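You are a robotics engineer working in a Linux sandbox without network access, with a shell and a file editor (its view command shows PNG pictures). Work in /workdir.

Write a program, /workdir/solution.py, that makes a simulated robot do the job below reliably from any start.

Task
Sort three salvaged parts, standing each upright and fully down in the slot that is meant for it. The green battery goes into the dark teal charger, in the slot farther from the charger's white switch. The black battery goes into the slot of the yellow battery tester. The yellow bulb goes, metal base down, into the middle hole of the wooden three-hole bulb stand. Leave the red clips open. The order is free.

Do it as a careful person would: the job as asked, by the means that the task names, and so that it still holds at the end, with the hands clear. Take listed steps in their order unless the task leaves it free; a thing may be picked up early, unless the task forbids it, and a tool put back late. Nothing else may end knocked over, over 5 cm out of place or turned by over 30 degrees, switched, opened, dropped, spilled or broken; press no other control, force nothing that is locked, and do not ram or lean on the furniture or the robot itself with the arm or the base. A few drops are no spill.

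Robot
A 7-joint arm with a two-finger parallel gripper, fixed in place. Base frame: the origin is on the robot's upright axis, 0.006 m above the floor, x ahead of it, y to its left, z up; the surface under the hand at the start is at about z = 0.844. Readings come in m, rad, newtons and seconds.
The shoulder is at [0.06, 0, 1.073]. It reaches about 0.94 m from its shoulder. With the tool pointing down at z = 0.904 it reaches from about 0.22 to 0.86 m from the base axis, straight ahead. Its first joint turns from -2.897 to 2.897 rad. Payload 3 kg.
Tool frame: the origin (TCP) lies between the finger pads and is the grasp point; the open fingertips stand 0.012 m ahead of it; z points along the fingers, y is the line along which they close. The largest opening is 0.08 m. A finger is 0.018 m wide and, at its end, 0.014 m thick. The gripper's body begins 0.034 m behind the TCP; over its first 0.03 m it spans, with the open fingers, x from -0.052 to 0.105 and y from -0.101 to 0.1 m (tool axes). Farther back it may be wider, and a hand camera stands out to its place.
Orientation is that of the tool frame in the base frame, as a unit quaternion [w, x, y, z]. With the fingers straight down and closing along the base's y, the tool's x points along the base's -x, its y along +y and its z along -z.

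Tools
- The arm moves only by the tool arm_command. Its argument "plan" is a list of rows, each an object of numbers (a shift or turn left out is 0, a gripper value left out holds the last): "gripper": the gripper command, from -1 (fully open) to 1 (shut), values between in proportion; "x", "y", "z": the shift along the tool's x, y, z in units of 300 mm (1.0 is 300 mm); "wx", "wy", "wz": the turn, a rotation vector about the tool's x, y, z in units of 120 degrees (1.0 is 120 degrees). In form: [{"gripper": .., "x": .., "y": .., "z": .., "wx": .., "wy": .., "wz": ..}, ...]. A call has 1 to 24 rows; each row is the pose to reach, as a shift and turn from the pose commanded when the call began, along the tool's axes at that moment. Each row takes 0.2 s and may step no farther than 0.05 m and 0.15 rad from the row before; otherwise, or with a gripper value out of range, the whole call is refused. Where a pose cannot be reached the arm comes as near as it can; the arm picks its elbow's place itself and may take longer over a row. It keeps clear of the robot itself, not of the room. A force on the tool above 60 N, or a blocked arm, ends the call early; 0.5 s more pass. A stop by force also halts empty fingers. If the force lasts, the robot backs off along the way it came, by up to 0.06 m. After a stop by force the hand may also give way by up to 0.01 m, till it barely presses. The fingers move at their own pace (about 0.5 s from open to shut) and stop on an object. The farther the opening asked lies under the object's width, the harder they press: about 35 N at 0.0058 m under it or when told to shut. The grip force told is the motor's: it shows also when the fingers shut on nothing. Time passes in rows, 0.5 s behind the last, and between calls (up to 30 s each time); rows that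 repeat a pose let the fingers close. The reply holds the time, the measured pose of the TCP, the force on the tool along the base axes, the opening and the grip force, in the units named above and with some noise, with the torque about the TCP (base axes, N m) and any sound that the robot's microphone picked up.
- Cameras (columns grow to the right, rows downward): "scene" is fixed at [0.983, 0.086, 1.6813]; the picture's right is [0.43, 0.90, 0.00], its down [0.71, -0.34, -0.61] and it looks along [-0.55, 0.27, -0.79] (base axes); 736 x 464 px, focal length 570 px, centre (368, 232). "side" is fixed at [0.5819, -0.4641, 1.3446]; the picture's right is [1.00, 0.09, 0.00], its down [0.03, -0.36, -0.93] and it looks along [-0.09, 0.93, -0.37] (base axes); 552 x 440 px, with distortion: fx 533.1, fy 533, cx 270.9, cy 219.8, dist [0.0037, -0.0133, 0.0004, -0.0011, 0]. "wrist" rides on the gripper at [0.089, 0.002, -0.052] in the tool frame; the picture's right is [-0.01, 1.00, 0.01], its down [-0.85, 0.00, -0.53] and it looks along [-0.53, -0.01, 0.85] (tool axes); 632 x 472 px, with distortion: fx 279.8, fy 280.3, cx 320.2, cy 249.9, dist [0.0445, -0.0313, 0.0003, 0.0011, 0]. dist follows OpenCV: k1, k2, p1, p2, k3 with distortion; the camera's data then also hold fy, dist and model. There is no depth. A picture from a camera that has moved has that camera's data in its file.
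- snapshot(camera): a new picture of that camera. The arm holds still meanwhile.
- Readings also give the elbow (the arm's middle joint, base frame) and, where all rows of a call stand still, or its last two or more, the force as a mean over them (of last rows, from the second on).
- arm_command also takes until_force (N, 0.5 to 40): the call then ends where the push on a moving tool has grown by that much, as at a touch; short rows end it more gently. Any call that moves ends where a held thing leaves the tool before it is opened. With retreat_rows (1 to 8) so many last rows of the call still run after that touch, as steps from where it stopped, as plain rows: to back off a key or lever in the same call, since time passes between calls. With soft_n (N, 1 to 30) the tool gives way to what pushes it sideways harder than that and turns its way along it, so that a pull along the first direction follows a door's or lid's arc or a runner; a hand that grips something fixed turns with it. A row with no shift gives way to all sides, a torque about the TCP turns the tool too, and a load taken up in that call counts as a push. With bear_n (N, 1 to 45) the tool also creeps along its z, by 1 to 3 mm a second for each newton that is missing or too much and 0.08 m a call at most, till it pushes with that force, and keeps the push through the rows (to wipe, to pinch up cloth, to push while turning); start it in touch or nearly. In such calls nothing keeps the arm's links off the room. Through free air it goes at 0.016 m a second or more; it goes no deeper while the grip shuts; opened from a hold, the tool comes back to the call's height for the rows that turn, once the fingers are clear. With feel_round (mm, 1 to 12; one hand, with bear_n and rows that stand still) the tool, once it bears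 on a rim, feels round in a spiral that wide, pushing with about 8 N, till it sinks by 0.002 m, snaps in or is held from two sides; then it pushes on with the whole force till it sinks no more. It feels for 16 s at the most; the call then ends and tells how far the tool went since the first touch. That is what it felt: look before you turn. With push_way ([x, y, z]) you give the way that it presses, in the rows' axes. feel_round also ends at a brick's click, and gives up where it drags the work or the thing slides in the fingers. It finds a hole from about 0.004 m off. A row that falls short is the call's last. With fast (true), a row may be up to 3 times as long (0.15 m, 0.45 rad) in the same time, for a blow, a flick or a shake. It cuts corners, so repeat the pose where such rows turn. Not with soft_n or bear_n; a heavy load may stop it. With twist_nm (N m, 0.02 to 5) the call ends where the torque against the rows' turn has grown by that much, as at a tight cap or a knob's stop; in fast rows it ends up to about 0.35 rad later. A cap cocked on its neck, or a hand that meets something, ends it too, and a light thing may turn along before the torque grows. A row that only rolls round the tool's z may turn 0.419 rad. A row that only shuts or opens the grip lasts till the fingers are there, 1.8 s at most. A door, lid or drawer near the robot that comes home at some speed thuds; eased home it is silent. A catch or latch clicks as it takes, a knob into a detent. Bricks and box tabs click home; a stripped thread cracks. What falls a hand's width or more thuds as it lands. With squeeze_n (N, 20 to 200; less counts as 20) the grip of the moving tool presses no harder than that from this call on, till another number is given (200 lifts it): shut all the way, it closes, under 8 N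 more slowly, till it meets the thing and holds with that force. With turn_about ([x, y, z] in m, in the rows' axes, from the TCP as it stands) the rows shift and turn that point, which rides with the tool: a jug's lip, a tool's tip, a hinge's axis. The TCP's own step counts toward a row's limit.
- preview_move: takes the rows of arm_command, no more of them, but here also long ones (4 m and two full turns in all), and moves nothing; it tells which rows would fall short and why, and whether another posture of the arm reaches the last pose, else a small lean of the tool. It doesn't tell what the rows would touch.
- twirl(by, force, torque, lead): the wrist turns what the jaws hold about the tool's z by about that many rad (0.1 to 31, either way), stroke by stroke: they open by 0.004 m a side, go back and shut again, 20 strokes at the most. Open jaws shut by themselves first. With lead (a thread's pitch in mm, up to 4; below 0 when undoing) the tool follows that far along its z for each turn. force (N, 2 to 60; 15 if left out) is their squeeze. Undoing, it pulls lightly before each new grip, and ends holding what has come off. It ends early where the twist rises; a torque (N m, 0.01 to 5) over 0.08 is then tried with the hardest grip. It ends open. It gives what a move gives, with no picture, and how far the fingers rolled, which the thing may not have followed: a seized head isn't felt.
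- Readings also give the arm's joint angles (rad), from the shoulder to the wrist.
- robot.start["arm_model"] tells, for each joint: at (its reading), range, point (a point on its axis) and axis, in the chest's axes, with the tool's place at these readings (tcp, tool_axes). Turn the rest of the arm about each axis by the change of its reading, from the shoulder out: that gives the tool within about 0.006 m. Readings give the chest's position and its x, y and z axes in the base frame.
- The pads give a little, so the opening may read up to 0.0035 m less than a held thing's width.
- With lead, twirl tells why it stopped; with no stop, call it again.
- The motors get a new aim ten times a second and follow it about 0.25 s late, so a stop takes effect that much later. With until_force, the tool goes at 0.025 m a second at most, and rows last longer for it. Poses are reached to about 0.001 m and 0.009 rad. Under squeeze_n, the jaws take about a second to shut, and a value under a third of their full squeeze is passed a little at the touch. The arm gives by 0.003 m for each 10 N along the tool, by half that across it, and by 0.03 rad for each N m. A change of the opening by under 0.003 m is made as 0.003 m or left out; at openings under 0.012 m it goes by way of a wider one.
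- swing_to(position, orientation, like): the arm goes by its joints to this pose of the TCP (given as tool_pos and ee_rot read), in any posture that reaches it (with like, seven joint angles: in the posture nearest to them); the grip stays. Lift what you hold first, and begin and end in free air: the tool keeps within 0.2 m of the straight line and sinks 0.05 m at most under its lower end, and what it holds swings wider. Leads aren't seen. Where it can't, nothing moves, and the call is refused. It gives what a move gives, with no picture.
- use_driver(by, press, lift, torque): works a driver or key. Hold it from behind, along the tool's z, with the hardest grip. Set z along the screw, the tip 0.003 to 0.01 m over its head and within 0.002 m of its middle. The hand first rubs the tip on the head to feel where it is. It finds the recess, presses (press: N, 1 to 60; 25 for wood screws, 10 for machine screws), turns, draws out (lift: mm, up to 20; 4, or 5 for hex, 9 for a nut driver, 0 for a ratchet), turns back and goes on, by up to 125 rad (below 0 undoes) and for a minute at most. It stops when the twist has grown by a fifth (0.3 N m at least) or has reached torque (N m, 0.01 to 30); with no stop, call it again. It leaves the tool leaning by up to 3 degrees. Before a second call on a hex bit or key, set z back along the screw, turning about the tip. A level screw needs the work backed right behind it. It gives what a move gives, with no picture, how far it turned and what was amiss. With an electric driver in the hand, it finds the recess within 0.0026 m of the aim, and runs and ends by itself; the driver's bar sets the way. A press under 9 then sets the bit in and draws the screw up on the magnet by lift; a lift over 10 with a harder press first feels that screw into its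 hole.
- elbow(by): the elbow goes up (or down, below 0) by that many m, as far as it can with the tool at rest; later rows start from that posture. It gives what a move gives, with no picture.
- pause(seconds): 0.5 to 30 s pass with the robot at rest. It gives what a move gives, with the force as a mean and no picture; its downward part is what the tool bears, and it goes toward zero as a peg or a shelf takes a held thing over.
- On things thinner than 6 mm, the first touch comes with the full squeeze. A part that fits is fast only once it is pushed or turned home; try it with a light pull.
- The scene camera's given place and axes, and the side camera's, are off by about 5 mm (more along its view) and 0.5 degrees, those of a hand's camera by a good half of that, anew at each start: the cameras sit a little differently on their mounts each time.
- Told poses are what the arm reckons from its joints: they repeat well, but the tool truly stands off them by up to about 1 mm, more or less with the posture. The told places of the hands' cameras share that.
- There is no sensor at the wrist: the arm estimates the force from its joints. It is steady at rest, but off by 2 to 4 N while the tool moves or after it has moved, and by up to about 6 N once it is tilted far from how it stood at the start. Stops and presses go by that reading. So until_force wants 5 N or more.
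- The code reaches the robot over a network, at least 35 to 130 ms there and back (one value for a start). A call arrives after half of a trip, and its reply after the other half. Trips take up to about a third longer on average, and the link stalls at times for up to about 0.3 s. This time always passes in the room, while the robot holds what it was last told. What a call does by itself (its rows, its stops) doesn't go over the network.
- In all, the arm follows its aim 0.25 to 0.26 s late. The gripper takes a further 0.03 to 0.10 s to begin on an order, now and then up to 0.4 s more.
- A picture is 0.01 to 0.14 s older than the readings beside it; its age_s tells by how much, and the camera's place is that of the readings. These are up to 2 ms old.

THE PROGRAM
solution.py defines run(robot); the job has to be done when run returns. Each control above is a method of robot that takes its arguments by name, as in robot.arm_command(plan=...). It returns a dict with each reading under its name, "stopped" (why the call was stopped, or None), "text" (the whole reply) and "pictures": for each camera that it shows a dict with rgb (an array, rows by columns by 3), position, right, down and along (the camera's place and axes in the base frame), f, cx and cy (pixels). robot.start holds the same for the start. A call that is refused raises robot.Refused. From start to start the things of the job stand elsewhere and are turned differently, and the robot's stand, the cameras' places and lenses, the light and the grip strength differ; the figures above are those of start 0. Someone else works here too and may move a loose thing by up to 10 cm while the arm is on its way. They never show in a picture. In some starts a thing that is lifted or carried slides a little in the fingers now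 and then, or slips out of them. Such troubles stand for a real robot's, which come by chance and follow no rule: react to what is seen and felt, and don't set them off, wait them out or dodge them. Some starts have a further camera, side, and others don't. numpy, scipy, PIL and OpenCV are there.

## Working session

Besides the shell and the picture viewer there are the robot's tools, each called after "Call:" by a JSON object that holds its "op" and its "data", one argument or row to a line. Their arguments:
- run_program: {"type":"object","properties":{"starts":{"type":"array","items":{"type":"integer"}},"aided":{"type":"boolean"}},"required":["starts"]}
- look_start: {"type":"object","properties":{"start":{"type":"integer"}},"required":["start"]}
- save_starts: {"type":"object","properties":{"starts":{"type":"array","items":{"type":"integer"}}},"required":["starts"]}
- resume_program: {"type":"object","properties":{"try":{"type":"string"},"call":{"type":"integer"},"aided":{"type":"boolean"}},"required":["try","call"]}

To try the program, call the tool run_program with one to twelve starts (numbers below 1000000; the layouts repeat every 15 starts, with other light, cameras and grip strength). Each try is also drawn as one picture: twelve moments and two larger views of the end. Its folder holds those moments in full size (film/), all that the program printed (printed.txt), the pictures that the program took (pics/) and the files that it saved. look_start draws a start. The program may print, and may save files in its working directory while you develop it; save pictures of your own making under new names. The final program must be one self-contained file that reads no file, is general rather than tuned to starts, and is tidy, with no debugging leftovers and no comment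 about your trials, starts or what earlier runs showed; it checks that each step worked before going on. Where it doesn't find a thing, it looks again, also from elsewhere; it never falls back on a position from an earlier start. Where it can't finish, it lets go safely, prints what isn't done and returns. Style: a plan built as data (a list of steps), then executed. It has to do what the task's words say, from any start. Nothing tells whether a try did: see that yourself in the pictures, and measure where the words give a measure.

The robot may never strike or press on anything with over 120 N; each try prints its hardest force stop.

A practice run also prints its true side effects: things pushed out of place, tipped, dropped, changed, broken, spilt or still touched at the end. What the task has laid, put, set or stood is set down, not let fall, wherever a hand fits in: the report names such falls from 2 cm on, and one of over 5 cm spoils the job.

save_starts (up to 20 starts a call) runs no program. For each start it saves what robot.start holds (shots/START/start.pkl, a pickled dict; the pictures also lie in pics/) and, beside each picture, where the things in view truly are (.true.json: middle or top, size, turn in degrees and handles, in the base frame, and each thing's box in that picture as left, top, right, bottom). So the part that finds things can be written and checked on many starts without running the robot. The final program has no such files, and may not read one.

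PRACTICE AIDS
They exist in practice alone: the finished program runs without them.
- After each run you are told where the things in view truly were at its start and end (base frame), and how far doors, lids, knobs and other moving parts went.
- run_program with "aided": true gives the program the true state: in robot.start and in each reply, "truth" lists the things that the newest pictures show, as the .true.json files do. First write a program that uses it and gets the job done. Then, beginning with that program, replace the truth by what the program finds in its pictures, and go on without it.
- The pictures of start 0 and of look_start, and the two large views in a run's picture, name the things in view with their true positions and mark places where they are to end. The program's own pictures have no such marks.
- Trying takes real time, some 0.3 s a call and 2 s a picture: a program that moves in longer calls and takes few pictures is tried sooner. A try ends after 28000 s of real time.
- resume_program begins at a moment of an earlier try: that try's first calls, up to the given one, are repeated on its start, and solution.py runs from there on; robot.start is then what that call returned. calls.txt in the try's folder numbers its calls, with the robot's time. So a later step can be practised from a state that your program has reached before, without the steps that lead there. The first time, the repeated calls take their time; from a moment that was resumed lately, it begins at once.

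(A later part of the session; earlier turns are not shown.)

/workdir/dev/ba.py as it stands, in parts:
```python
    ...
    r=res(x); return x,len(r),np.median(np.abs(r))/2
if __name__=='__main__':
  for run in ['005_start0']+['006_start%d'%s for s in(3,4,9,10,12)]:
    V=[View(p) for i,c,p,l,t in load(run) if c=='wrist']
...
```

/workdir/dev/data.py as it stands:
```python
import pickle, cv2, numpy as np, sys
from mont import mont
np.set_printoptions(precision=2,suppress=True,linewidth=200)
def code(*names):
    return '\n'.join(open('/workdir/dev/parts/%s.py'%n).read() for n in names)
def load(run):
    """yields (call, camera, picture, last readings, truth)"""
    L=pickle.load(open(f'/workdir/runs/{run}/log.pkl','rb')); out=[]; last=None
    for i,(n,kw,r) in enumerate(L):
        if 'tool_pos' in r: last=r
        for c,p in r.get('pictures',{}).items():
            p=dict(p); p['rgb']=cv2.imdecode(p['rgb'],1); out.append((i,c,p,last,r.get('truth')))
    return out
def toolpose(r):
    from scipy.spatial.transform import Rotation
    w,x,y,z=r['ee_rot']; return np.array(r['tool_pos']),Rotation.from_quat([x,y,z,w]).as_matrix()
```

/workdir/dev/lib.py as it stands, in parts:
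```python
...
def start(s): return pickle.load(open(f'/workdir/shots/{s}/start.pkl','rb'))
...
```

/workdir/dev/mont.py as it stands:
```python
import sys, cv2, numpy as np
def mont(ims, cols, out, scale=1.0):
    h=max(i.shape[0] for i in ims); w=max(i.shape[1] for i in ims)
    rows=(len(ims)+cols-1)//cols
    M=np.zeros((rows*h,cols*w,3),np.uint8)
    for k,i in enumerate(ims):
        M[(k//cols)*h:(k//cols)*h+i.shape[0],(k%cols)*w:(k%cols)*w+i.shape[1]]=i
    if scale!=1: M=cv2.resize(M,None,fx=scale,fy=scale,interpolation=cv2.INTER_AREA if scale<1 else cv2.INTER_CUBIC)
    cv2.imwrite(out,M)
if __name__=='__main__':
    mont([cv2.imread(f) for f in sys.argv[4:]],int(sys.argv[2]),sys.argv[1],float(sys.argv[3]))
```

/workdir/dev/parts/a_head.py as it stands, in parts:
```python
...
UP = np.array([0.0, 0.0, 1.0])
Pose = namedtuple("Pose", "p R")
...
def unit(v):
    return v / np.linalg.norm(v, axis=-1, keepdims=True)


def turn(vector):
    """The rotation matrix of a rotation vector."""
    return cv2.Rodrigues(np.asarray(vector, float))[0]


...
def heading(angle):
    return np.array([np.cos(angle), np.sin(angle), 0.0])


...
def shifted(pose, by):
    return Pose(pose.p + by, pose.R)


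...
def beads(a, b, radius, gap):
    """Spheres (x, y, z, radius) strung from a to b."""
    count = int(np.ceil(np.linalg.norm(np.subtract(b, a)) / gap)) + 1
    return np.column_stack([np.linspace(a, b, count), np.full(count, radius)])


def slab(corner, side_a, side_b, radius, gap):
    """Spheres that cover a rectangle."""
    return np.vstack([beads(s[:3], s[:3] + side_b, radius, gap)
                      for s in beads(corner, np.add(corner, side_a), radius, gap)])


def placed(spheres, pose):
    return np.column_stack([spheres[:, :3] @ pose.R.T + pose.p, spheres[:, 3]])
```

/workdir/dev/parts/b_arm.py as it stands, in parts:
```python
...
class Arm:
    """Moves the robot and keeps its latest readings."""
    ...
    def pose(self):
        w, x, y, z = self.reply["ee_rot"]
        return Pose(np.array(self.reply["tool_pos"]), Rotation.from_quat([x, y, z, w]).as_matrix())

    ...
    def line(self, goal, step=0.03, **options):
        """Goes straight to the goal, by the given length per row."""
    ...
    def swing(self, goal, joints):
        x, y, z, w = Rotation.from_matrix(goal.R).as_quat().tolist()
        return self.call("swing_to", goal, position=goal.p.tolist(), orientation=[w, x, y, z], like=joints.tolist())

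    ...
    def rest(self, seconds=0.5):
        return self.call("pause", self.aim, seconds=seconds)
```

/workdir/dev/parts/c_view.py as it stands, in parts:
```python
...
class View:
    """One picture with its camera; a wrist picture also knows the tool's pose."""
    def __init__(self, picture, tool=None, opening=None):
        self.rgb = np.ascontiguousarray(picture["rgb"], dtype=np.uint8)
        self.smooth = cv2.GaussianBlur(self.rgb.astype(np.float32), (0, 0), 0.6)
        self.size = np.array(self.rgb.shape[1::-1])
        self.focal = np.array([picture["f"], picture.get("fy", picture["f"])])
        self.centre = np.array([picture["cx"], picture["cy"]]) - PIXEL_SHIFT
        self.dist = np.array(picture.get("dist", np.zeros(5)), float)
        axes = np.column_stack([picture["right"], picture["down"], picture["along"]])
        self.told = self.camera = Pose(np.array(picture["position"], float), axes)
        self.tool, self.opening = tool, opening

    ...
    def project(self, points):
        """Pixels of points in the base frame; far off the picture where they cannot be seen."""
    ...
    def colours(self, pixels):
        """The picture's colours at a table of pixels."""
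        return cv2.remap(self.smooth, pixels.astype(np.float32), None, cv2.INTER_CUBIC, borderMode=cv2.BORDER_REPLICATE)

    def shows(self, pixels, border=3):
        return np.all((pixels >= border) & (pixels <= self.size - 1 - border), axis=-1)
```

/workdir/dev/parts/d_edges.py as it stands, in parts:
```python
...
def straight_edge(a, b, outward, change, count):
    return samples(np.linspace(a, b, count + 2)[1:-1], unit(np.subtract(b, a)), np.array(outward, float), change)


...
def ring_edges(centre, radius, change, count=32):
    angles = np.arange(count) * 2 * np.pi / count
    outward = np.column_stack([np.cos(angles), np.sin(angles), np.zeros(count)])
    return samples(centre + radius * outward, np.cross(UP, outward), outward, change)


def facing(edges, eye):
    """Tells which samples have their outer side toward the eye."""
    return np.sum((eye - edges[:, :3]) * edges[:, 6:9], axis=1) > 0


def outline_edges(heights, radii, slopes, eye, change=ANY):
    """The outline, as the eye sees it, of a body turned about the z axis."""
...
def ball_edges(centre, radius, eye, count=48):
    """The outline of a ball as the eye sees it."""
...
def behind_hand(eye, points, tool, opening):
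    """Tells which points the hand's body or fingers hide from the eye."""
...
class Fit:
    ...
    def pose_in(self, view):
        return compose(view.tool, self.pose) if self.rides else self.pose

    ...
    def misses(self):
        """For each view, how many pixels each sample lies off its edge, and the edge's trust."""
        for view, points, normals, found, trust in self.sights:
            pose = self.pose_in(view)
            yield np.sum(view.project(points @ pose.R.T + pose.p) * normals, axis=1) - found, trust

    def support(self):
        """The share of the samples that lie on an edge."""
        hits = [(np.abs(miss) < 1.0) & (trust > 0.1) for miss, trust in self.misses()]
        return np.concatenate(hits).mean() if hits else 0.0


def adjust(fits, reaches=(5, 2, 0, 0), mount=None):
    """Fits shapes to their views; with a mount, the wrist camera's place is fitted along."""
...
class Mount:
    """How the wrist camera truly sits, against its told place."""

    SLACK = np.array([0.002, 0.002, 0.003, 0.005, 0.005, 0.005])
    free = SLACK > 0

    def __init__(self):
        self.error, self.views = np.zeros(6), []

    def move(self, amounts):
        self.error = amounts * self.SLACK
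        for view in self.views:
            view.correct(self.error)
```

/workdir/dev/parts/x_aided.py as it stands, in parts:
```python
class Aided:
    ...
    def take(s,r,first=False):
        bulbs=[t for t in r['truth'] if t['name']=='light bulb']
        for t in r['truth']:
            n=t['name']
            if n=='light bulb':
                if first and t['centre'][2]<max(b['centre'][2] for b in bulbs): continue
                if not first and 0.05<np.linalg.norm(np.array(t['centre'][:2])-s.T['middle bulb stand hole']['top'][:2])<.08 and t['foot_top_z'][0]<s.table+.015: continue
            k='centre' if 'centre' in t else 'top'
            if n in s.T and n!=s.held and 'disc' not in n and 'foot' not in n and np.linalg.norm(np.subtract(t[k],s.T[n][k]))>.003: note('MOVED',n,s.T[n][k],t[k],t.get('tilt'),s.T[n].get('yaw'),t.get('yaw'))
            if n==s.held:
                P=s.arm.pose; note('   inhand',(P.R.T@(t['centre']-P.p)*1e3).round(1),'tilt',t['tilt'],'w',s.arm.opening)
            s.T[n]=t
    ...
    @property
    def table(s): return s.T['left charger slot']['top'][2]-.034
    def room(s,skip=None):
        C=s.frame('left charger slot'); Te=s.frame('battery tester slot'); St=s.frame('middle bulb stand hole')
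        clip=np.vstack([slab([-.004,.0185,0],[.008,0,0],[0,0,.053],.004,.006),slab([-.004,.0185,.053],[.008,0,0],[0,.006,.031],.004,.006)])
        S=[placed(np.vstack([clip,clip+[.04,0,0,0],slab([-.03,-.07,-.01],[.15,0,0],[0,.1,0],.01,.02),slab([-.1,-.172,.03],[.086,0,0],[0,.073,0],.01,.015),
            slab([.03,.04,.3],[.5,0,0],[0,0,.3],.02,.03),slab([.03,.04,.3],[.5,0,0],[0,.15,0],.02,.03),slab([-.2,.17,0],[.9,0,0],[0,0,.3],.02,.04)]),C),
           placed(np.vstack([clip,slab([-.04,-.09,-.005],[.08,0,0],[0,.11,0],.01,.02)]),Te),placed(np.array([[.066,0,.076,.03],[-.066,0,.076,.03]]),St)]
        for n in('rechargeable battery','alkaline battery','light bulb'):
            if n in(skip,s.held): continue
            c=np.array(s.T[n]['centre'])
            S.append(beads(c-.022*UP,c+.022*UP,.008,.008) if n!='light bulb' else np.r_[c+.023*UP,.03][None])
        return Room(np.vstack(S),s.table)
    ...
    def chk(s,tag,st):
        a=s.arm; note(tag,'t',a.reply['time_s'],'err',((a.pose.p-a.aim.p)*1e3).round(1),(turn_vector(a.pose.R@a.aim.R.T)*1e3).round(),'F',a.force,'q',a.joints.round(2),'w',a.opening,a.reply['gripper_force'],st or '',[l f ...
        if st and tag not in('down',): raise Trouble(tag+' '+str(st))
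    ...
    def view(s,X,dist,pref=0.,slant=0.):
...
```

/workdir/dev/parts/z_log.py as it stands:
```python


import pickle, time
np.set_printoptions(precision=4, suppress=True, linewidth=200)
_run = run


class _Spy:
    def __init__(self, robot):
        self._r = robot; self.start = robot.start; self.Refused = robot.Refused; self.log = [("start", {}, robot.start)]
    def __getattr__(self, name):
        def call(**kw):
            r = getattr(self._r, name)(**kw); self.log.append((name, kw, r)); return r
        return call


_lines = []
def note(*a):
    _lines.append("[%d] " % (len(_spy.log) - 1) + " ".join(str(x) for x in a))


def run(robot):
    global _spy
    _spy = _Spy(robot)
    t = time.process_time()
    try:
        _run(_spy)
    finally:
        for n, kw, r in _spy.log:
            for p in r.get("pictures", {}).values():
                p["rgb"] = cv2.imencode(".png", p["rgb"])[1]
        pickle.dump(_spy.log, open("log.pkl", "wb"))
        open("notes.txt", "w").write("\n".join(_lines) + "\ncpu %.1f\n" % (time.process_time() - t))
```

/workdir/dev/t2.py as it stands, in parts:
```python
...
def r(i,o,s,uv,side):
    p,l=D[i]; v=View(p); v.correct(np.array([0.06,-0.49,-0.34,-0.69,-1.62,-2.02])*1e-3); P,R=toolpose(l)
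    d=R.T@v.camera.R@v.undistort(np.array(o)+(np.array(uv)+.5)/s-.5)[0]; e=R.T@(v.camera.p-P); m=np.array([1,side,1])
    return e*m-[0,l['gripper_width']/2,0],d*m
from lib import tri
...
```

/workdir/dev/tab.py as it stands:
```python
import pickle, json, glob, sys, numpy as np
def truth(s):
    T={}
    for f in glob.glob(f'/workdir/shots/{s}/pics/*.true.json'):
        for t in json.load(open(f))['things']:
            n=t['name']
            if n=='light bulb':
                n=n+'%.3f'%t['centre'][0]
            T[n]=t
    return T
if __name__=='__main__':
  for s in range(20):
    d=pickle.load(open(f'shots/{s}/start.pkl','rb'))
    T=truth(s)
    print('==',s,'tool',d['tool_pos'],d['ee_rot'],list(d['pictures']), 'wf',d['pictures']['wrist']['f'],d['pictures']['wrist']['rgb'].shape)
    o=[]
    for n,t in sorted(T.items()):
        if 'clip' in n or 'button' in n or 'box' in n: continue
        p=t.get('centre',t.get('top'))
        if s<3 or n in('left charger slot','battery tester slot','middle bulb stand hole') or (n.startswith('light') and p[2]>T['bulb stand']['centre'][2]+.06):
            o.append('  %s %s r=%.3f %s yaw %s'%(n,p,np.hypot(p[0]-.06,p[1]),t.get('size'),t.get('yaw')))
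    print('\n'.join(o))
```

```bash
cd /workdir/dev; cat > dims.py <<'E'
from data import *
import json,os
PIXEL_SHIFT=float(os.environ.get('PS',0))
exec(code('a_head','b_arm','c_view','d_edges'))
D0=dict(fx=8.8,fy=9.3,fy2=9.3,ftip=9.2,fback=-5.5,fxl=-8.2,fyl=8.2,fyl2=9.2,fo=14.3,fo2=13.5,
  cl=-15.5,cr=60,cf=-59,cb=-34,cdz=0.3,ci=9,co=12,ch=22,c2=40,cbr=5,sl=86,sr=104,sz=7,
  tw=33,tf=-53,tb=-27,tdz=.3,to=12,th=22,bw=16,bf=-85,bb=-67,bz=3,tbr=5,
  hi=15,ho=18,hh=22,hp=37.5,hpz=-1, br=7,bh=49,bcap=39,bn=2.6,bnz=50.5, ur=30,uz=76,n1=14,n2=15,n3=20,n4=26)
if os.path.exists('dims.json'): D0.update(json.load(open('dims.json')))
class d: pass
def setd(D):
    for k,v in D.items(): setattr(d,k,v*1e-3)
def seg(*a): return straight_edge(*a)
def rect(l,r,f,b,z,c,n,m): return np.vstack([seg((l,f,z),(r,f,z),(0,-1,0),c,n),seg((l,b,z),(r,b,z),(0,1,0),c,n),seg((l,f,z),(l,b,z),(-1,0,0),c,m),seg((r,f,z),(r,b,z),(1,0,0),c,m)])
def fingers(eye,v):
    E=np.vstack([seg((d.fx,d.fy,d.fback),(d.fx,d.fy2,d.ftip),(0,1,0),LIGHTER,10),seg((d.fx,.002,d.ftip),(d.fx,d.fy,d.ftip),(0,0,1),LIGHTER,8),
      seg((d.fxl,d.fyl,d.fback),(d.fx,d.fyl2,d.fback),(0,1,0),LIGHTER,10),seg((d.fxl,.001,d.fback),(d.fxl,d.fyl,d.fback),(-1,0,0),LIGHTER,8),
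      seg((d.fx,d.fo2,d.fback),(d.fx,d.fo,d.ftip),(0,1,0),ANY,8),seg((d.fx,.002,d.fback),(d.fx,d.fy,d.fback),(0,0,-1),ANY,5)])
    E[:,1]+=v.opening/2; return np.vstack([E,E*[1,-1,1,1,-1,1,1,-1,1,1,1,1]])
RED=unit(np.array([1.,0,-1]))
def collar(x,ri,ro,h,br,eye,inner,outer):
    e=eye-[x,0,0]; E=[ring_edges([0,0,h],ro,outer),outline_edges(np.linspace(.004,.018,5),ro,0,e,outer)[:10*(np.hypot(*e[:2])>.35*e[2])]]
    if inner is not None: E.append(ring_edges([0,0,h],ri,inner))
    if br and np.hypot(*e[:2])<.13*e[2]: E.append(ring_edges([0,0,0],br,-RED,16))
    E=np.vstack(E); E[:,0]+=x; return E
def charger(eye,v): return np.vstack([rect(d.cl,d.cr,d.cf,d.cb,d.cdz,DARKER,18,8),collar(0,d.ci,d.co,d.ch,d.cbr,eye,LIGHTER,ANY),collar(d.c2,d.ci,d.co,d.ch,d.cbr,eye,LIGHTER,ANY)])
def tester(eye,v):
    top=ring_edges([0,0,d.th],d.to,RED); foot=ring_edges([0,0,0],d.to,RED); f=facing(ring_edges([0,0,0],.012,RED),eye)
    return np.vstack([rect(-d.tw,d.tw,d.tf,d.tb,d.tdz,RED,16,8),top[~f],foot[f],outline_edges(np.linspace(.004,.018,5),d.to,0,eye,RED)[:10*(np.hypot(*eye[:2])>.35*eye[2])]])
def stand(eye,v): return np.vstack([collar(0,d.hi,d.ho,d.hh,0,eye,LIGHTER,DARKER)]+[seg((-.09,s*d.hp,d.hpz),(.09,s*d.hp,d.hpz),(0,s,0),ANY,24) for s in(1,-1)])
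def battery(eye,v):
    f=facing(ring_edges([0,0,0],.007,ANY),eye)
    return np.vstack([outline_edges(np.linspace(.003,.046,14),d.br,0,eye),ring_edges([0,0,d.bh],d.br,ANY),ring_edges([0,0,0],d.br,ANY)[f],ring_edges([0,0,d.bcap],d.br,ANY)[f]])
def bulb(eye,v):
    b=ball_edges(np.array([0,0,d.uz]),d.ur,eye)[ball_edges(np.array([0,0,.076]),.03,eye)[:,2]>.066]; return b
def build(run):
    A=load(run); T={t['name']:t for t in A[0][4][::-1]}; M=Mount(); V=[]
    for i,c,p,l,t in A:
        if c=='wrist':
            v=View(p,Pose(*toolpose(l)),l['gripper_width']); v.i=i; v.grip=l['gripper_force']; v.T={x['name']:x for x in t[::-1]}; V.append(v)
    M.views=V; fr=lambda n:Pose(np.array(T[n]['top']),turn(UP*np.radians(T[n]['yaw'])))
    clip=np.vstack([slab([-.004,.0185,0],[.008,0,0],[0,0,.053],.005,.006),slab([-.004,.0185,.053],[.008,0,0],[0,.006,.031],.006,.006)])
    C,Te,S=fr('left charger slot'),fr('battery tester slot'),fr('middle bulb stand hole')
    two=np.vstack([np.vstack([beads([x,0,.01],[x,0,.06],.019,.01),[x,0,.076,.032]]) for x in(-.066,.066)])
    scr=np.vstack([placed(np.vstack([clip,clip+[.04,0,0,0]]),C),placed(clip,Te),placed(two,S)])
    near=lambda P,r,W:[v for v in W if np.linalg.norm(v.camera.p-P.p)<r and v.shows(v.project(P.p),30) and unit(v.camera.p-P.p)[2]>.55]
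    F={'fingers':Fit(fingers,Pose(np.zeros(3),np.eye(3)),[0]*6,[v for v in V if v.grip<5],rides=True)}
    for n,e,P in(('left charger slot',charger,C),('battery tester slot',tester,Te),('middle bulb stand hole',stand,S)):
        F[n]=Fit(e,P,[.005,.005,.005,0,0,.1],near(P,.36,[v for v in V if n in v.T and v.T[n]['top']==T[n]['top'] and not(v.grip>5 and v.opening>.05)]),scr,weight=.6)
    for n,e,h in(('rechargeable battery',battery,.0252),('alkaline battery',battery,.0252),('light bulb',bulb,.053)):
        P=Pose(np.array(T[n]['centre'])-h*UP,np.eye(3))
        F[n]=Fit(e,P,[.005,.005,.005,0,0,0],near(P,.3,[v for v in V if n in v.T and v.T[n]['centre']==T[n]['centre'] and v.grip<5]),scr,weight=.6)
    return M,F
if __name__=='__main__':
  D=dict(D0); setd(D); keys=list(D)
  runs=['005_start0']+['006_start%d'%s for s in(1,2,3,4,8,9,10,12)]
  for it in range(int(sys.argv[1])):
    H=np.eye(len(keys))*1.; g=np.zeros(len(keys))
    for run in runs:
        setd(D); M,F=build(run); fits=list(F.values())
        adjust([F['fingers']],(12,3),M); 
        for v in M.views: v.told=v.camera
        m0=M.error.copy(); adjust(fits,(3,0,0),M)
        rows=[]; n0=6+sum(f.free.sum() for f in fits); col=6
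        for f in fits:
            for (v,pts,nrm,found,trust),(miss,_) in zip(f.sights,f.misses()):
                P=f.pose_in(v); eye=(v.camera.p-P.p)@P.R; setd(D); E=f.edges(eye,v)[:,:3]
                idx=np.linalg.norm(pts[:,None]-E,axis=2).argmin(1); X=pts@P.R.T+P.p; u=v.project(X)
                G=np.stack([((v.project(X+1e-5*e)-u)*nrm).sum(1)/1e-5 for e in np.eye(3)],1)
                J=np.zeros((len(pts),n0+len(keys)))
                J[:,:3]=-G@v.camera.R*1e-3; J[:,3:6]=-np.cross(X-v.camera.p,G)@v.camera.R*1e-3
                J[:,col:col+f.free.sum()]=np.c_[G,np.cross(X-P.p,G)][:,f.free]*1e-3
                for k,key in enumerate(keys):
                    if key not in f.edges.__code__.co_names: continue
                    setd({**D,key:D[key]+.01}); E2=f.edges(eye,v)[:,:3]
                    if E2.shape==E.shape: J[:,n0+k]=(((E2-E)[idx]@P.R.T)*G).sum(1)/.01
                w=f.weight*np.sqrt(trust/(1+(miss/.6)**2)); rows.append((J*w[:,None],miss*w))
            col+=f.free.sum()
        J=np.vstack([r[0] for r in rows]); r=np.concatenate([r[1] for r in rows]); A=J.T@J; b=J.T@r
        A[np.arange(n0),np.arange(n0)]+=.02; Sx=A[n0:,:n0]@np.linalg.inv(A[:n0,:n0]); H+=A[n0:,n0:]-Sx@A[:n0,n0:]; g+=b[n0:]-Sx@b[:n0]
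        if it==int(sys.argv[1])-1:
            print(run,'mount',(m0+M.error)*1e3,'sup',[round(float(f.support()),2) for f in fits]); print('   ',*[((f.pose.p-f.guess.p)*1e3).round(1) for f in fits[1:]],flush=True)
    for k,x in zip(keys,-np.linalg.solve(H,g)): D[k]=round(D[k]+float(x),2)
  print(D); json.dump(D,open('dims.json','w'))
E
time python3 dims.py 3
```

```text
005_start0 mount [-1.25  0.9   2.38 -1.4  -3.67  3.98] sup [0.77, 0.83, 0.91, 0.92, 0.75, 0.81, 0.67]
    [-0.8  0.7  1.3] [0.2 0.7 0.7] [-0.   0.1  0.8] [-0.4 -0.   1.1] [0.2 0.6 1.2] [ 0.4 -0.2  2.2]
006_start1 mount [-0.56  2.53 -1.29 -9.27 -0.84  2.11] sup [0.71, 0.84, 0.0, 0.85, 0.76, 0.72, 0.85]
    [0.4 0.1 0.8] [0. 0. 0.] [ 1.  -0.6  0.8] [0.3 0.1 0.2] [ 0.1 -0.3 -0.1] [ 0.1 -0.7  3. ]
006_start2 mount [ -5.52  -1.47  -5.26   3.76  21.82 -11.9 ] sup [0.67, 0.57, 0.0, 0.35, 0.54, 0.57, 0.57]
    [ 0.6 -1.  -0.1] [0. 0. 0.] [-5.3  6.4 -3. ] [ 0.4 -1.8 -3.9] [-0.2 -0.5  1. ] [-0.6 -0.5  3.8]
006_start3 mount [-1.03 -1.53  1.24 -0.53  3.41  0.03] sup [0.79, 0.79, 0.93, 0.94, 0.69, 0.72, 0.88]
    [-0.5  1.4 -0. ] [-0.3  0.1  0.4] [-0.6  0.7  0.7] [-0.6  0.6 -0. ] [-0.7  0.8  0.1] [0.6 0.6 1. ]
006_start4 mount [-0.42  0.51  3.11  0.17  5.18 -4.38] sup [0.81, 0.73, 0.85, 0.91, 0.69, 0.72, 0.92]
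    [ 0.   0.7 -0.1] [0.8 0.8 0.8] [0.1 0.1 0.1] [-0.7  0.3 -0.2] [-0.4  0.5 -0.2] [ 0.4 -0.2  2. ]
006_start8 mount [-3.08 -0.75 -3.11 -1.75  1.62 -6.23] sup [0.74, 0.74, 0.0, 0.95, 0.77, 0.81, 0.79]
    [-0.9  1.   1.5] [0. 0. 0.] [-0.1  0.4  0.4] [-0.8  0.4 -0.1] [-0.7  0.6 -0.7] [0.4 0.6 1.8]
006_start9 mount [ 0.01 -0.13 -0.19  0.41 -1.33 -1.47] sup [0.83, 0.81, 0.96, 0.79, 0.67, 0.75, 0.66]
    [-0.5  0.4  0.4] [0.7 0.4 0.4] [-0.3  0.5  0.9] [ 0.3 -0.3  0.5] [-0.   0.6  0.2] [ 0.6 -0.   1. ]
006_start10 mount [ 0.61 -0.44  0.21 -1.87  5.38 -5.42] sup [0.79, 0.73, 0.94, 0.89, 0.71, 0.76, 0.78]
    [-0.2  1.1  1.5] [-0.   1.   0.5] [0.  0.7 2.3] [-0.5  0.6  1. ] [-0.1  0.3  0.6] [0.5 0.2 1.6]
006_start12 mount [1.01 0.07 3.6  1.02 1.86 3.91] sup [0.79, 0.82, 0.95, 0.58, 0.76, 0.74, 0.88]
    [ 1.  -1.1  1.4] [ 0.6 -1.2  0.9] [-0.9 -0.7 -1. ] [ 1.4 -0.5  1.2] [ 0.6 -0.5  0.8] [ 1.  -1.2  1.1]
{'fx': 8.91, 'fy': 9.35, 'fy2': 9.26, 'ftip': 9.38, 'fback': -5.67, 'fxl': -8.35, 'fyl': 8.21, 'fyl2': 8.35, 'fo': 14.19, 'fo2': 14.18, 'cl': -14.66, 'cr': 60.63, 'cf': -58.06, 'cb': -33.86, 'cdz': 0.38, 'ci': 9.32, 'co': 11.63, 'ch': 21.77, 'c2': 39.99, 'cbr': 5.83, 'sl': 86.0, 'sr': 104.0, 'sz': 7.0, 'tw': 31.08, 'tf': -53.0, 'tb': -26.85, 'tdz': 0.38, 'to': 11.53, 'th': 21.57, 'bw': 16.0, 'bf': -85.0, 'bb': -67.0, 'bz': 3.0, 'tbr': 5.0, 'hi': 15.37, 'ho': 17.94, 'hh': 22.03, 'hp': 37.34, 'hpz': -0.98, 'br': 6.81, 'bh': 48.08, 'bcap': 37.13, 'bn': 2.6, 'bnz': 50.5, 'ur': 29.79, 'uz': 76.13, 'n1': 14.0, 'n2': 15.0, 'n3': 20.0, 'n4': 26.0}
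real	1m9.708s
user	1m51.880s
sys	0m0.532s
```

```bash
cd /workdir/dev/parts; cat a_head.py b_arm.py - z_log.py > ../../solution.py <<'E'
def run(robot):
    a=Arm.__new__(Arm); a.robot=robot; a.reply=robot.start; a.aim=a.pose
    best=None
    for c in('scene','side'):
        p=robot.snapshot(camera=c)['pictures'][c]
        for dist in np.arange(.25,.7,.03):
            X=np.array(p['position'])+dist*(np.array(p['along'])-.15*np.array(p['down']))
            if .3<np.hypot(X[0]-.06,X[1])<.65 and 1.1<X[2]<1.4 and (best is None or dist<best[0]): best=(dist,c,X,p)
    print(best[:3]); dist,c,X,p=best
    a.line(shifted(a.aim,UP*.1))
    v=unit(X-p['position']); side=unit(np.cross(v,UP)); dn=np.cross(v,side)
    for sg in(1,-1):
      try:
        R=np.c_[sg*side,np.cross(dn,sg*side),dn]
        a.swing(Pose(X,R@turn([-.47,0,0])),a.joints); robot.snapshot(camera=c)
        a.swing(Pose(X-.03*UP,R),a.joints); robot.snapshot(camera=c); break
      except Trouble as e: print(e)
E
```

```text
(no output)
```

Call:
{"op": "resume_program", "data": {
  "try": "runs/006_start9",
  "call": 84
}}

```text
start 9: the program ran to its end; ended at 103 s after 7 calls; force stops 0; side effects: bulb yellow is still touched; picture: runs/008_start9/film.png
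truly, at the start (base frame, m): rechargeable battery middle [0.442, 0.438, 0.888], turned 24.0 degrees; left charger slot top [0.643, 0.6, 0.893], turned -51.0 degrees; alkaline battery middle [0.516, 0.395, 0.888], turned -47.0 degrees; battery tester slot top [0.51, 0.137, 0.887], turned -37.0 degrees; light bulb middle [0.887, 0.303, 0.952], turned -51.0 degrees; middle bulb stand hole top [0.641, 0.238, 0.87], turned -63.0 degrees; battery tray middle [0.457, 0.417, 0.869], turned -57.0 degrees; used battery box middle [0.503, 0.557, 0.895], turned -51.0 degrees; light bulb middle [0.611, 0.297, 0.924], turned -63.0 degrees; left charger clip middle [0.659, 0.614, 0.961], turned to 100.0 degrees (shut 0.0, open 100.0); battery tester clip middle [0.523, 0.155, 0.955], turned to 100.0 degrees (shut 0.0, open 100.0); right charger clip middle [0.685, 0.583, 0.961], turned to 100.0 degrees (shut 0.0, open 100.0)
truly, at the end (base frame, m): rechargeable battery middle [0.643, 0.6, 0.918], turned 39.0 degrees; left charger slot top [0.643, 0.6, 0.893], turned -51.0 degrees; alkaline battery middle [0.51, 0.138, 0.912], turned -19.0 degrees; battery tester slot top [0.511, 0.137, 0.887], turned -37.0 degrees; light bulb middle [0.518, -0.303, 1.167], turned -165.0 degrees; middle bulb stand hole top [0.641, 0.238, 0.87], turned -63.0 degrees
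truly, parts that move: left charger clip turns from 0 (shut) to 100 (open) degrees: 100 at the start, 100 to 100 on the way, 100 at the end; battery tester clip turns from 0 (shut) to 100 (open) degrees: 100 at the start, 100 to 100 on the way, 100 at the end; right charger clip turns from 0 (shut) to 100 (open) degrees: 100 at the start, 100 to 100 on the way, 100 at the end; battery charger switch turns from -12 (shut) to 12 (open) degrees: -12 at the start, -12 to -12 on the way, -12 at the end; top left bench drawer slides from 0 (shut) to 560 (open) mm: 0 at the start, 0 to 0 on the way, 0 at the end; blue cabinet drawer in the fifth row and first col slides from 0 (shut) to 95 (open) mm: 0 at the start, 0 to 0 on the way, 0 at the end; blue cabinet drawer in the fifth row and second co slides from 0 (shut) to 95 (open) mm: 0 at the start, 0 to 0 on the way, 0 at the end; battery tester button slides from 0 (shut) to 3 (open) mm: -0 at the start, -0 to -0 on the way, -0 at the end
(np.float64(0.25), 'side', array([ 0.5179, -0.3112,  1.2216]))
```

```bash
cd /workdir/dev; cat > t3.py <<'E'
from data import *
PIXEL_SHIFT=0.5
exec(code('a_head','b_arm','c_view'))
ims=[]
for k,(i,c,p,l,t) in enumerate(load('008_start9')[-2:]):
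    v=View(p); P,R=toolpose(l)
    if k==0: R=R@turn([.47,0,0]); s=.0002; x0,z0=-.05,-.04
    else: s=.0004; x0,z0=-.07,-.18
    g=np.mgrid[0:650,0:500]; X=P+(x0+g[1][...,None]*s)*R[:,0]+(z0+g[0][...,None]*s)*R[:,2]
    im=np.clip(v.colours(v.project(X)),0,255).astype(np.uint8)[...,::-1].copy()
    n=int(.01/s); im[::n,::5]=(255,0,0); im[::5,::n]=(255,0,0); cv2.circle(im,(int(-x0/s),int(-z0/s)),3,(0,0,255),-1); ims.append(im)
mont(ims,2,'m1.png')
E
python3 t3.py
```

```text
(no output)
```

View /workdir/dev/m1.png

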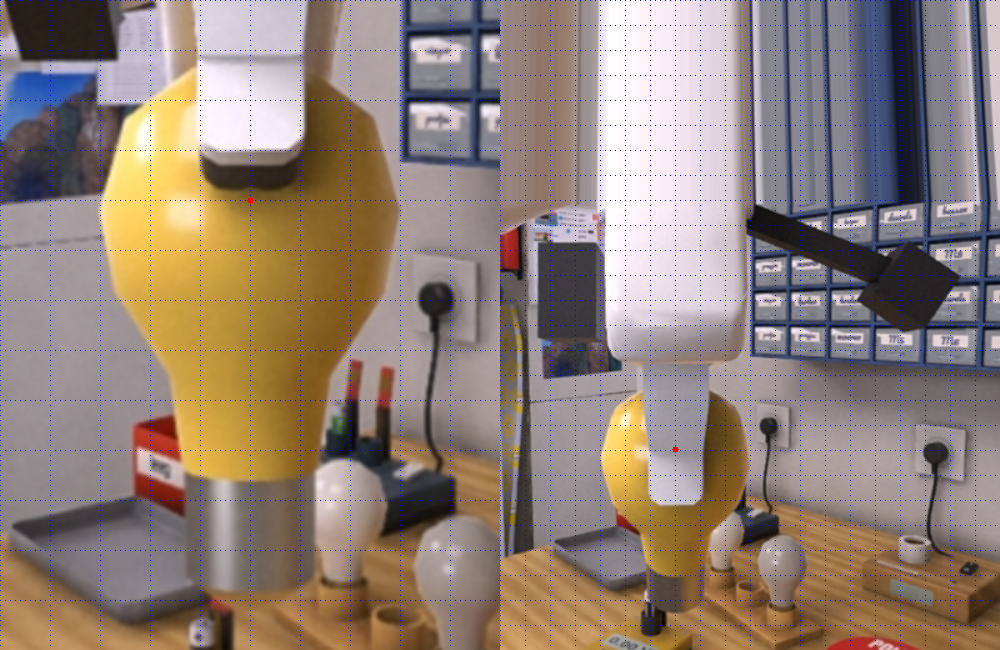

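```bash
cd /workdir/dev; cat >> data.py <<'E'
def overlay(f,k,size=440,n=None):
    v,pts,nrm,found,trust=f.sights[k]; P=f.pose_in(v); u=v.project(pts@P.R.T+P.p)
    c=((u.max(0)+u.min(0))/2).round(); n=n or int((np.ptp(u,axis=0).max()+30)//2*2); s=size/n
    im=cv2.resize(cv2.getRectSubPix(v.rgb,(n,n),tuple(c-.5))[...,::-1],(size,size),interpolation=cv2.INTER_CUBIC)
    miss=(u*nrm).sum(1)-found
    for a,m,t in zip(u,miss,trust):
        cv2.circle(im,tuple((((a-c+n/2+.5)*s-.5)*16).astype(int)),22,(0,255,0) if abs(m)<1 and t>.1 else (0,0,255),-1,cv2.LINE_AA,4)
    return im
E
cat > t4.py <<'E'
from dims import *
setd(D0); M,F=build('006_start2'); f=F['fingers']
adjust([f],(12,3),M); print(M.error*1e3,f.support()); ims=[overlay(f,0,600),overlay(f,4,600)]
adjust([f],(22,6,3,0),M); print(M.error*1e3,f.support())
mont([i[170:430] for i in ims],2,'m1.png')
E
PS=.5 python3 t4.py
```

```text
[ -5.33  -0.36  -1.18  -3.68  33.71 -20.73] 0.31564625850340133
[-4.52 -1.67 -6.85 10.35  7.39 -4.38] 0.8442176870748299
```

View /workdir/dev/m1.png

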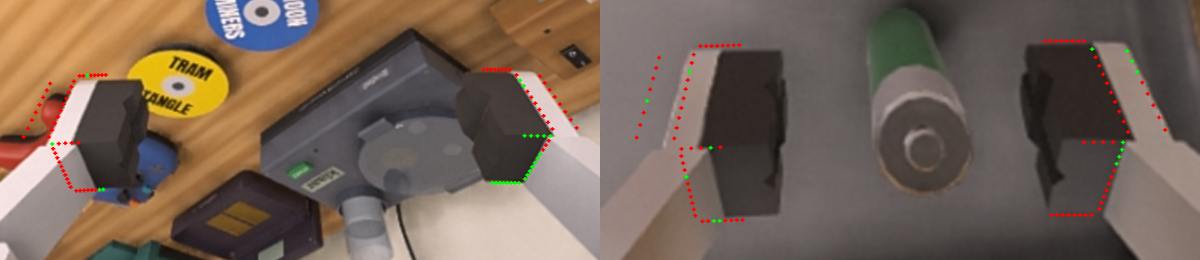

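```bash
cd /workdir/dev; sed -i 's/ - PIXEL_SHIFT/ - 0.5/' parts/c_view.py; sed -i 's/SLACK = np.array(\[0.002, 0.002, 0.003, 0.005, 0.005, 0.005\])/SLACK = np.array([0.003, 0.003, 0.005, 0.005, 0.005, 0.005])/' parts/d_edges.py
cat > parts/e_find.py <<'E'
# ---------------------------------------------------------------- finding things roughly

WOOD = (190, 145, 85)
# What a thing looks like from above: the height of its top over the table, and patches
# (left, right, front, back in mm from its own origin; colour), the first of which holds the rest.
TOPS = {
    "charger": (0.034, [(-28, 118, -68, 28, (48, 66, 73)), (-15, 61, -58, -34, (140, 150, 130)),
                        (86, 104, -22, 6, (195, 193, 185)), (-8, 8, -8, 8, (32, 40, 44)),
                        (32, 48, -8, 8, (32, 40, 44))]),
    "tester": (0.028, [(-41, 41, -94, 22, (190, 140, 35)), (-31, 31, -53, -27, (150, 158, 132)),
                       (-25, 25, -46, -34, (115, 122, 104)), (-15, 15, -85, -67, (72, 68, 62)),
                       (-12, 12, -12, 14, (48, 42, 36))]),
    "tray": (0.016, [(-116, 116, -81, 81, WOOD), (-100, 100, -65, 65, (120, 118, 116))]),
    "red box": (0.06, [(-62, 62, -54, 54, (160, 130, 90)), (-46, 46, -38, 38, (140, 28, 22))]),
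}
Spot = namedtuple("Spot", "score pose")


def tones(rgb):
    """Lightness, redness and yellowness as logarithms, so that light and colour cast only add."""
    red, green, blue = np.moveaxis(np.log(np.maximum(rgb, 0) + np.float32(14)), -1, 0)
    return np.stack([(red + green) / 2, red - green, (red + green) / 2 - blue], axis=-1).astype(np.float32)


def tones_at(view, points):
    """The tones at a table of points, and whether the view shows each."""
    pixels = view.project(points)
    seen = view.shows(pixels, 1)
    if view.tool:
        seen[seen] = ~behind_hand(view.camera.p, points[seen], view.tool, view.opening)
    return tones(view.colours(pixels)), seen


def level_grid(centre, reach, cell, height):
    steps = np.arange(-round(reach / cell), round(reach / cell) + 1) * cell
    x, y = np.meshgrid(centre[0] + steps, centre[1] + steps)
    return np.stack([x, y, np.full(x.shape, height)], axis=-1)


def spot_top(name, view, table, centre, reach):
    """Where the top of a box-like thing matches the view best."""
    height, patches = TOPS[name]
    cell = 0.004 if reach > 0.3 else 0.002
    left, right, front, back = np.array(patches[0][:4]) / 1000
    paint = np.zeros((patches[0][3] - patches[0][2], patches[0][1] - patches[0][0], 3), np.float32)
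    for x0, x1, y0, y1, colour in patches:
        paint[y0 - patches[0][2]:y1 - patches[0][2], x0 - patches[0][0]:x1 - patches[0][0]] = colour
    size = round((right - left) / cell), round((back - front) / cell)
    pattern = tones(cv2.resize(cv2.GaussianBlur(paint, (0, 0), 2), size, interpolation=cv2.INTER_AREA))
    pattern -= pattern.mean(axis=(0, 1))

    grid = level_grid(centre, reach + 0.13, cell, table + height)
    plan, seen = tones_at(view, grid)
    if seen.sum() < size[0] * size[1]:
        return []
    plan[~seen] = np.median(plan[seen], axis=0)
    plan = cv2.GaussianBlur(np.dstack([plan, seen.astype(np.float32)]), (0, 0), 0.002 / cell)
    hull = cv2.convexHull(np.argwhere(seen)[:, ::-1].astype(np.float32))[:, 0]

    def window_mean(image):
        return cv2.blur(image, size, anchor=(0, 0))[:image.shape[0] - size[1] + 1, :image.shape[1] - size[0] + 1]

    spots = []
    for yaw in np.radians(np.arange(-180, 180, 6)):
        axes = turn(UP * yaw)
        flat = axes[:2, :2]
        corner = flat @ (hull @ flat).min(axis=0)
        extent = np.maximum(np.ptp(hull @ flat, axis=0).astype(int), size)
        turned = cv2.warpAffine(plan, np.column_stack([flat, corner]), extent.tolist(),
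                                flags=cv2.INTER_LINEAR | cv2.WARP_INVERSE_MAP)
        image = np.ascontiguousarray(turned[..., :3])
        means = window_mean(turned)
        spread = window_mean(np.einsum("ijk,ijk->ij", image, image)) - np.einsum("ijk,ijk->ij", *[means[..., :3]] * 2)
        own = 3 * np.mean(pattern ** 2)
        score = cv2.matchTemplate(image, pattern, cv2.TM_CCORR) / (size[0] * size[1])
        score = score / np.sqrt(own * np.maximum(spread, 0.4 * own)) * (means[..., 3] > 0.8)
        row, column = np.unravel_index(np.argmax(score), score.shape)
        origin = grid[0, 0, :2] + cell * (corner + flat @ [column - 0.5, row - 0.5]) - flat @ [left, front]
        spots.append(Spot(score[row, column], Pose(np.r_[origin, table + height], axes)))
    return [max(spots, key=lambda spot: spot.score)]


def ramp(value, nought, one):
    return np.clip((value - nought) / (one - nought), 0, 1)


def best_spots(scores, poses_of, places, count, apart):
    """The best few places that lie apart from each other."""
    spots, scores = [], scores.copy()
    while len(spots) < count and scores.max(initial=0) > 0:
        k = np.argmax(scores)
        spots.append(Spot(scores[k], poses_of(k)))
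        scores[np.linalg.norm(places - places[k], axis=1) < apart] = 0
    return spots


def wood_tone(view, table):
    """The usual tone of the table top in this view."""
    plan, seen = tones_at(view, level_grid((0.5, 0.0), 0.8, 0.02, table))
    plan = plan[seen & (plan[..., 2] > 0.3) & (plan[..., 1] > 0) & (plan[..., 1] < plan[..., 2])]
    return np.median(plan, axis=0) if len(plan) > 10 else tones(np.array(WOOD))


def spot_bulbs(yellow, view, table, centre, reach, heights):
    """Round outlines of a bulb's size that are yellow, or else white or grey, inside."""
    wood = wood_tone(view, table)

    def likeness(tone):
        if yellow:
            return ramp(tone[..., 2] - wood[2], 0.0, 0.2) * ramp(tone[..., 1] - 0.35 * tone[..., 2], 0.2, 0.05)
        return ramp(np.hypot(tone[..., 1] - 0.03, tone[..., 2] - 0.08), 0.35, 0.2) * ramp(tone[..., 0] - wood[0], -0.7, -0.4)

    grid = np.vstack([level_grid(centre, reach, 0.004, table + height) for height in heights])
    tone, seen = tones_at(view, grid)
    places = grid[seen & (likeness(tone) > 0.2)]
    scores = np.zeros(len(places))
    angles = np.arange(20)[:, None] * np.pi / 10
    for first in range(0, len(places), 5000):
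        middle = places[first:first + 5000, None]
        ahead = unit(middle - view.camera.p)
        across = unit(np.cross(ahead, view.camera.R[:, 1]))
        around = GLOBE_RADIUS * (np.cos(angles) * across + np.sin(angles) * np.cross(ahead, across))
        inner, seen = tones_at(view, middle + 0.8 * around)
        outer = tones(view.colours(view.project(middle + 1.2 * around)))
        contrast = ramp(np.linalg.norm((inner - outer) * [0.5, 1, 1], axis=2), 0.05, 0.3)
        even = ramp(np.linalg.norm((inner - np.median(inner, axis=1)[:, None]) * [0.4, 1, 0.6], axis=2), 0.35, 0.15)
        scores[first:first + 5000] = np.mean(contrast * even * likeness(inner) * seen, axis=1)
    return best_spots(scores, lambda k: Pose(places[k], np.eye(3)), places, 4, 0.05)


E
cat > t5.py <<'E'
from data import *
import time
from lib import start,truth
GLOBE_RADIUS=.03
exec(code('a_head','b_arm','c_view','d_edges','e_find'))
R={}
for s in range(int(sys.argv[1]),int(sys.argv[2])):
    S=start(s); T={**truth(s%15+15),**truth(s%15),**truth(s)}
    bulbs=sorted([t['centre'] for n,t in T.items() if n.startswith('light')],key=lambda c:-c[2])
    for c,p in S['pictures'].items():
        v=View(p,Pose(*toolpose(S)),.08) if c=='wrist' else View(p)
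        for n,tn in(('charger','left charger slot'),('tester','battery tester slot'),('tray','battery tray'),('red box','used battery box'),('y',0),('w',0)):
            if tn and tn not in T: continue
            t=time.time()
            if tn: sp=spot_top(n,v,.85,(.45,0),.8); X=[T[tn].get('top') or T[tn]['centre']]
            elif n=='y': sp=spot_bulbs(True,v,.85,(.45,0),.9,[.116]); X=bulbs[:1]
            else:
                h=T['middle bulb stand hole']; sp=spot_bulbs(False,v,.85,(.45,0),.9,[.088]); X=[h['top']+k*.066*heading(np.radians(h['yaw'])) for k in(1,-1)]
            e=[min(np.linalg.norm(a.pose.p[:2]-x[:2]) for x in X) for a in sp]
            R.setdefault((n,c),[]).append((s,[a.score for a,x in zip(sp,e) if x<.04],[a.score for a,x in zip(sp,e) if x>=.04],time.time()-t,min(e+[9])))
for k,r in sorted(R.items()):
    good=np.array(sum([x[1] for x in r],[])); bad=sorted([(round(float(max(x[2])),2),x[0]) for x in r if x[2]],reverse=True)
    print(k,'hit',len(good),'/',len(r),'good',np.percentile(good,[0,10,50]),'bad',bad[:4],'t %.1f'%np.mean([x[3] for x in r]),'err %.3f'%np.median([x[4] for x in r]))
E
export OMP_NUM_THREADS=1 OPENBLAS_NUM_THREADS=1; time python3 t5.py 0 40
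```

```text
Still running in the background as job /tmp/bash_jobs.1000/bda1ce1b6c76 (pid 2202).
```

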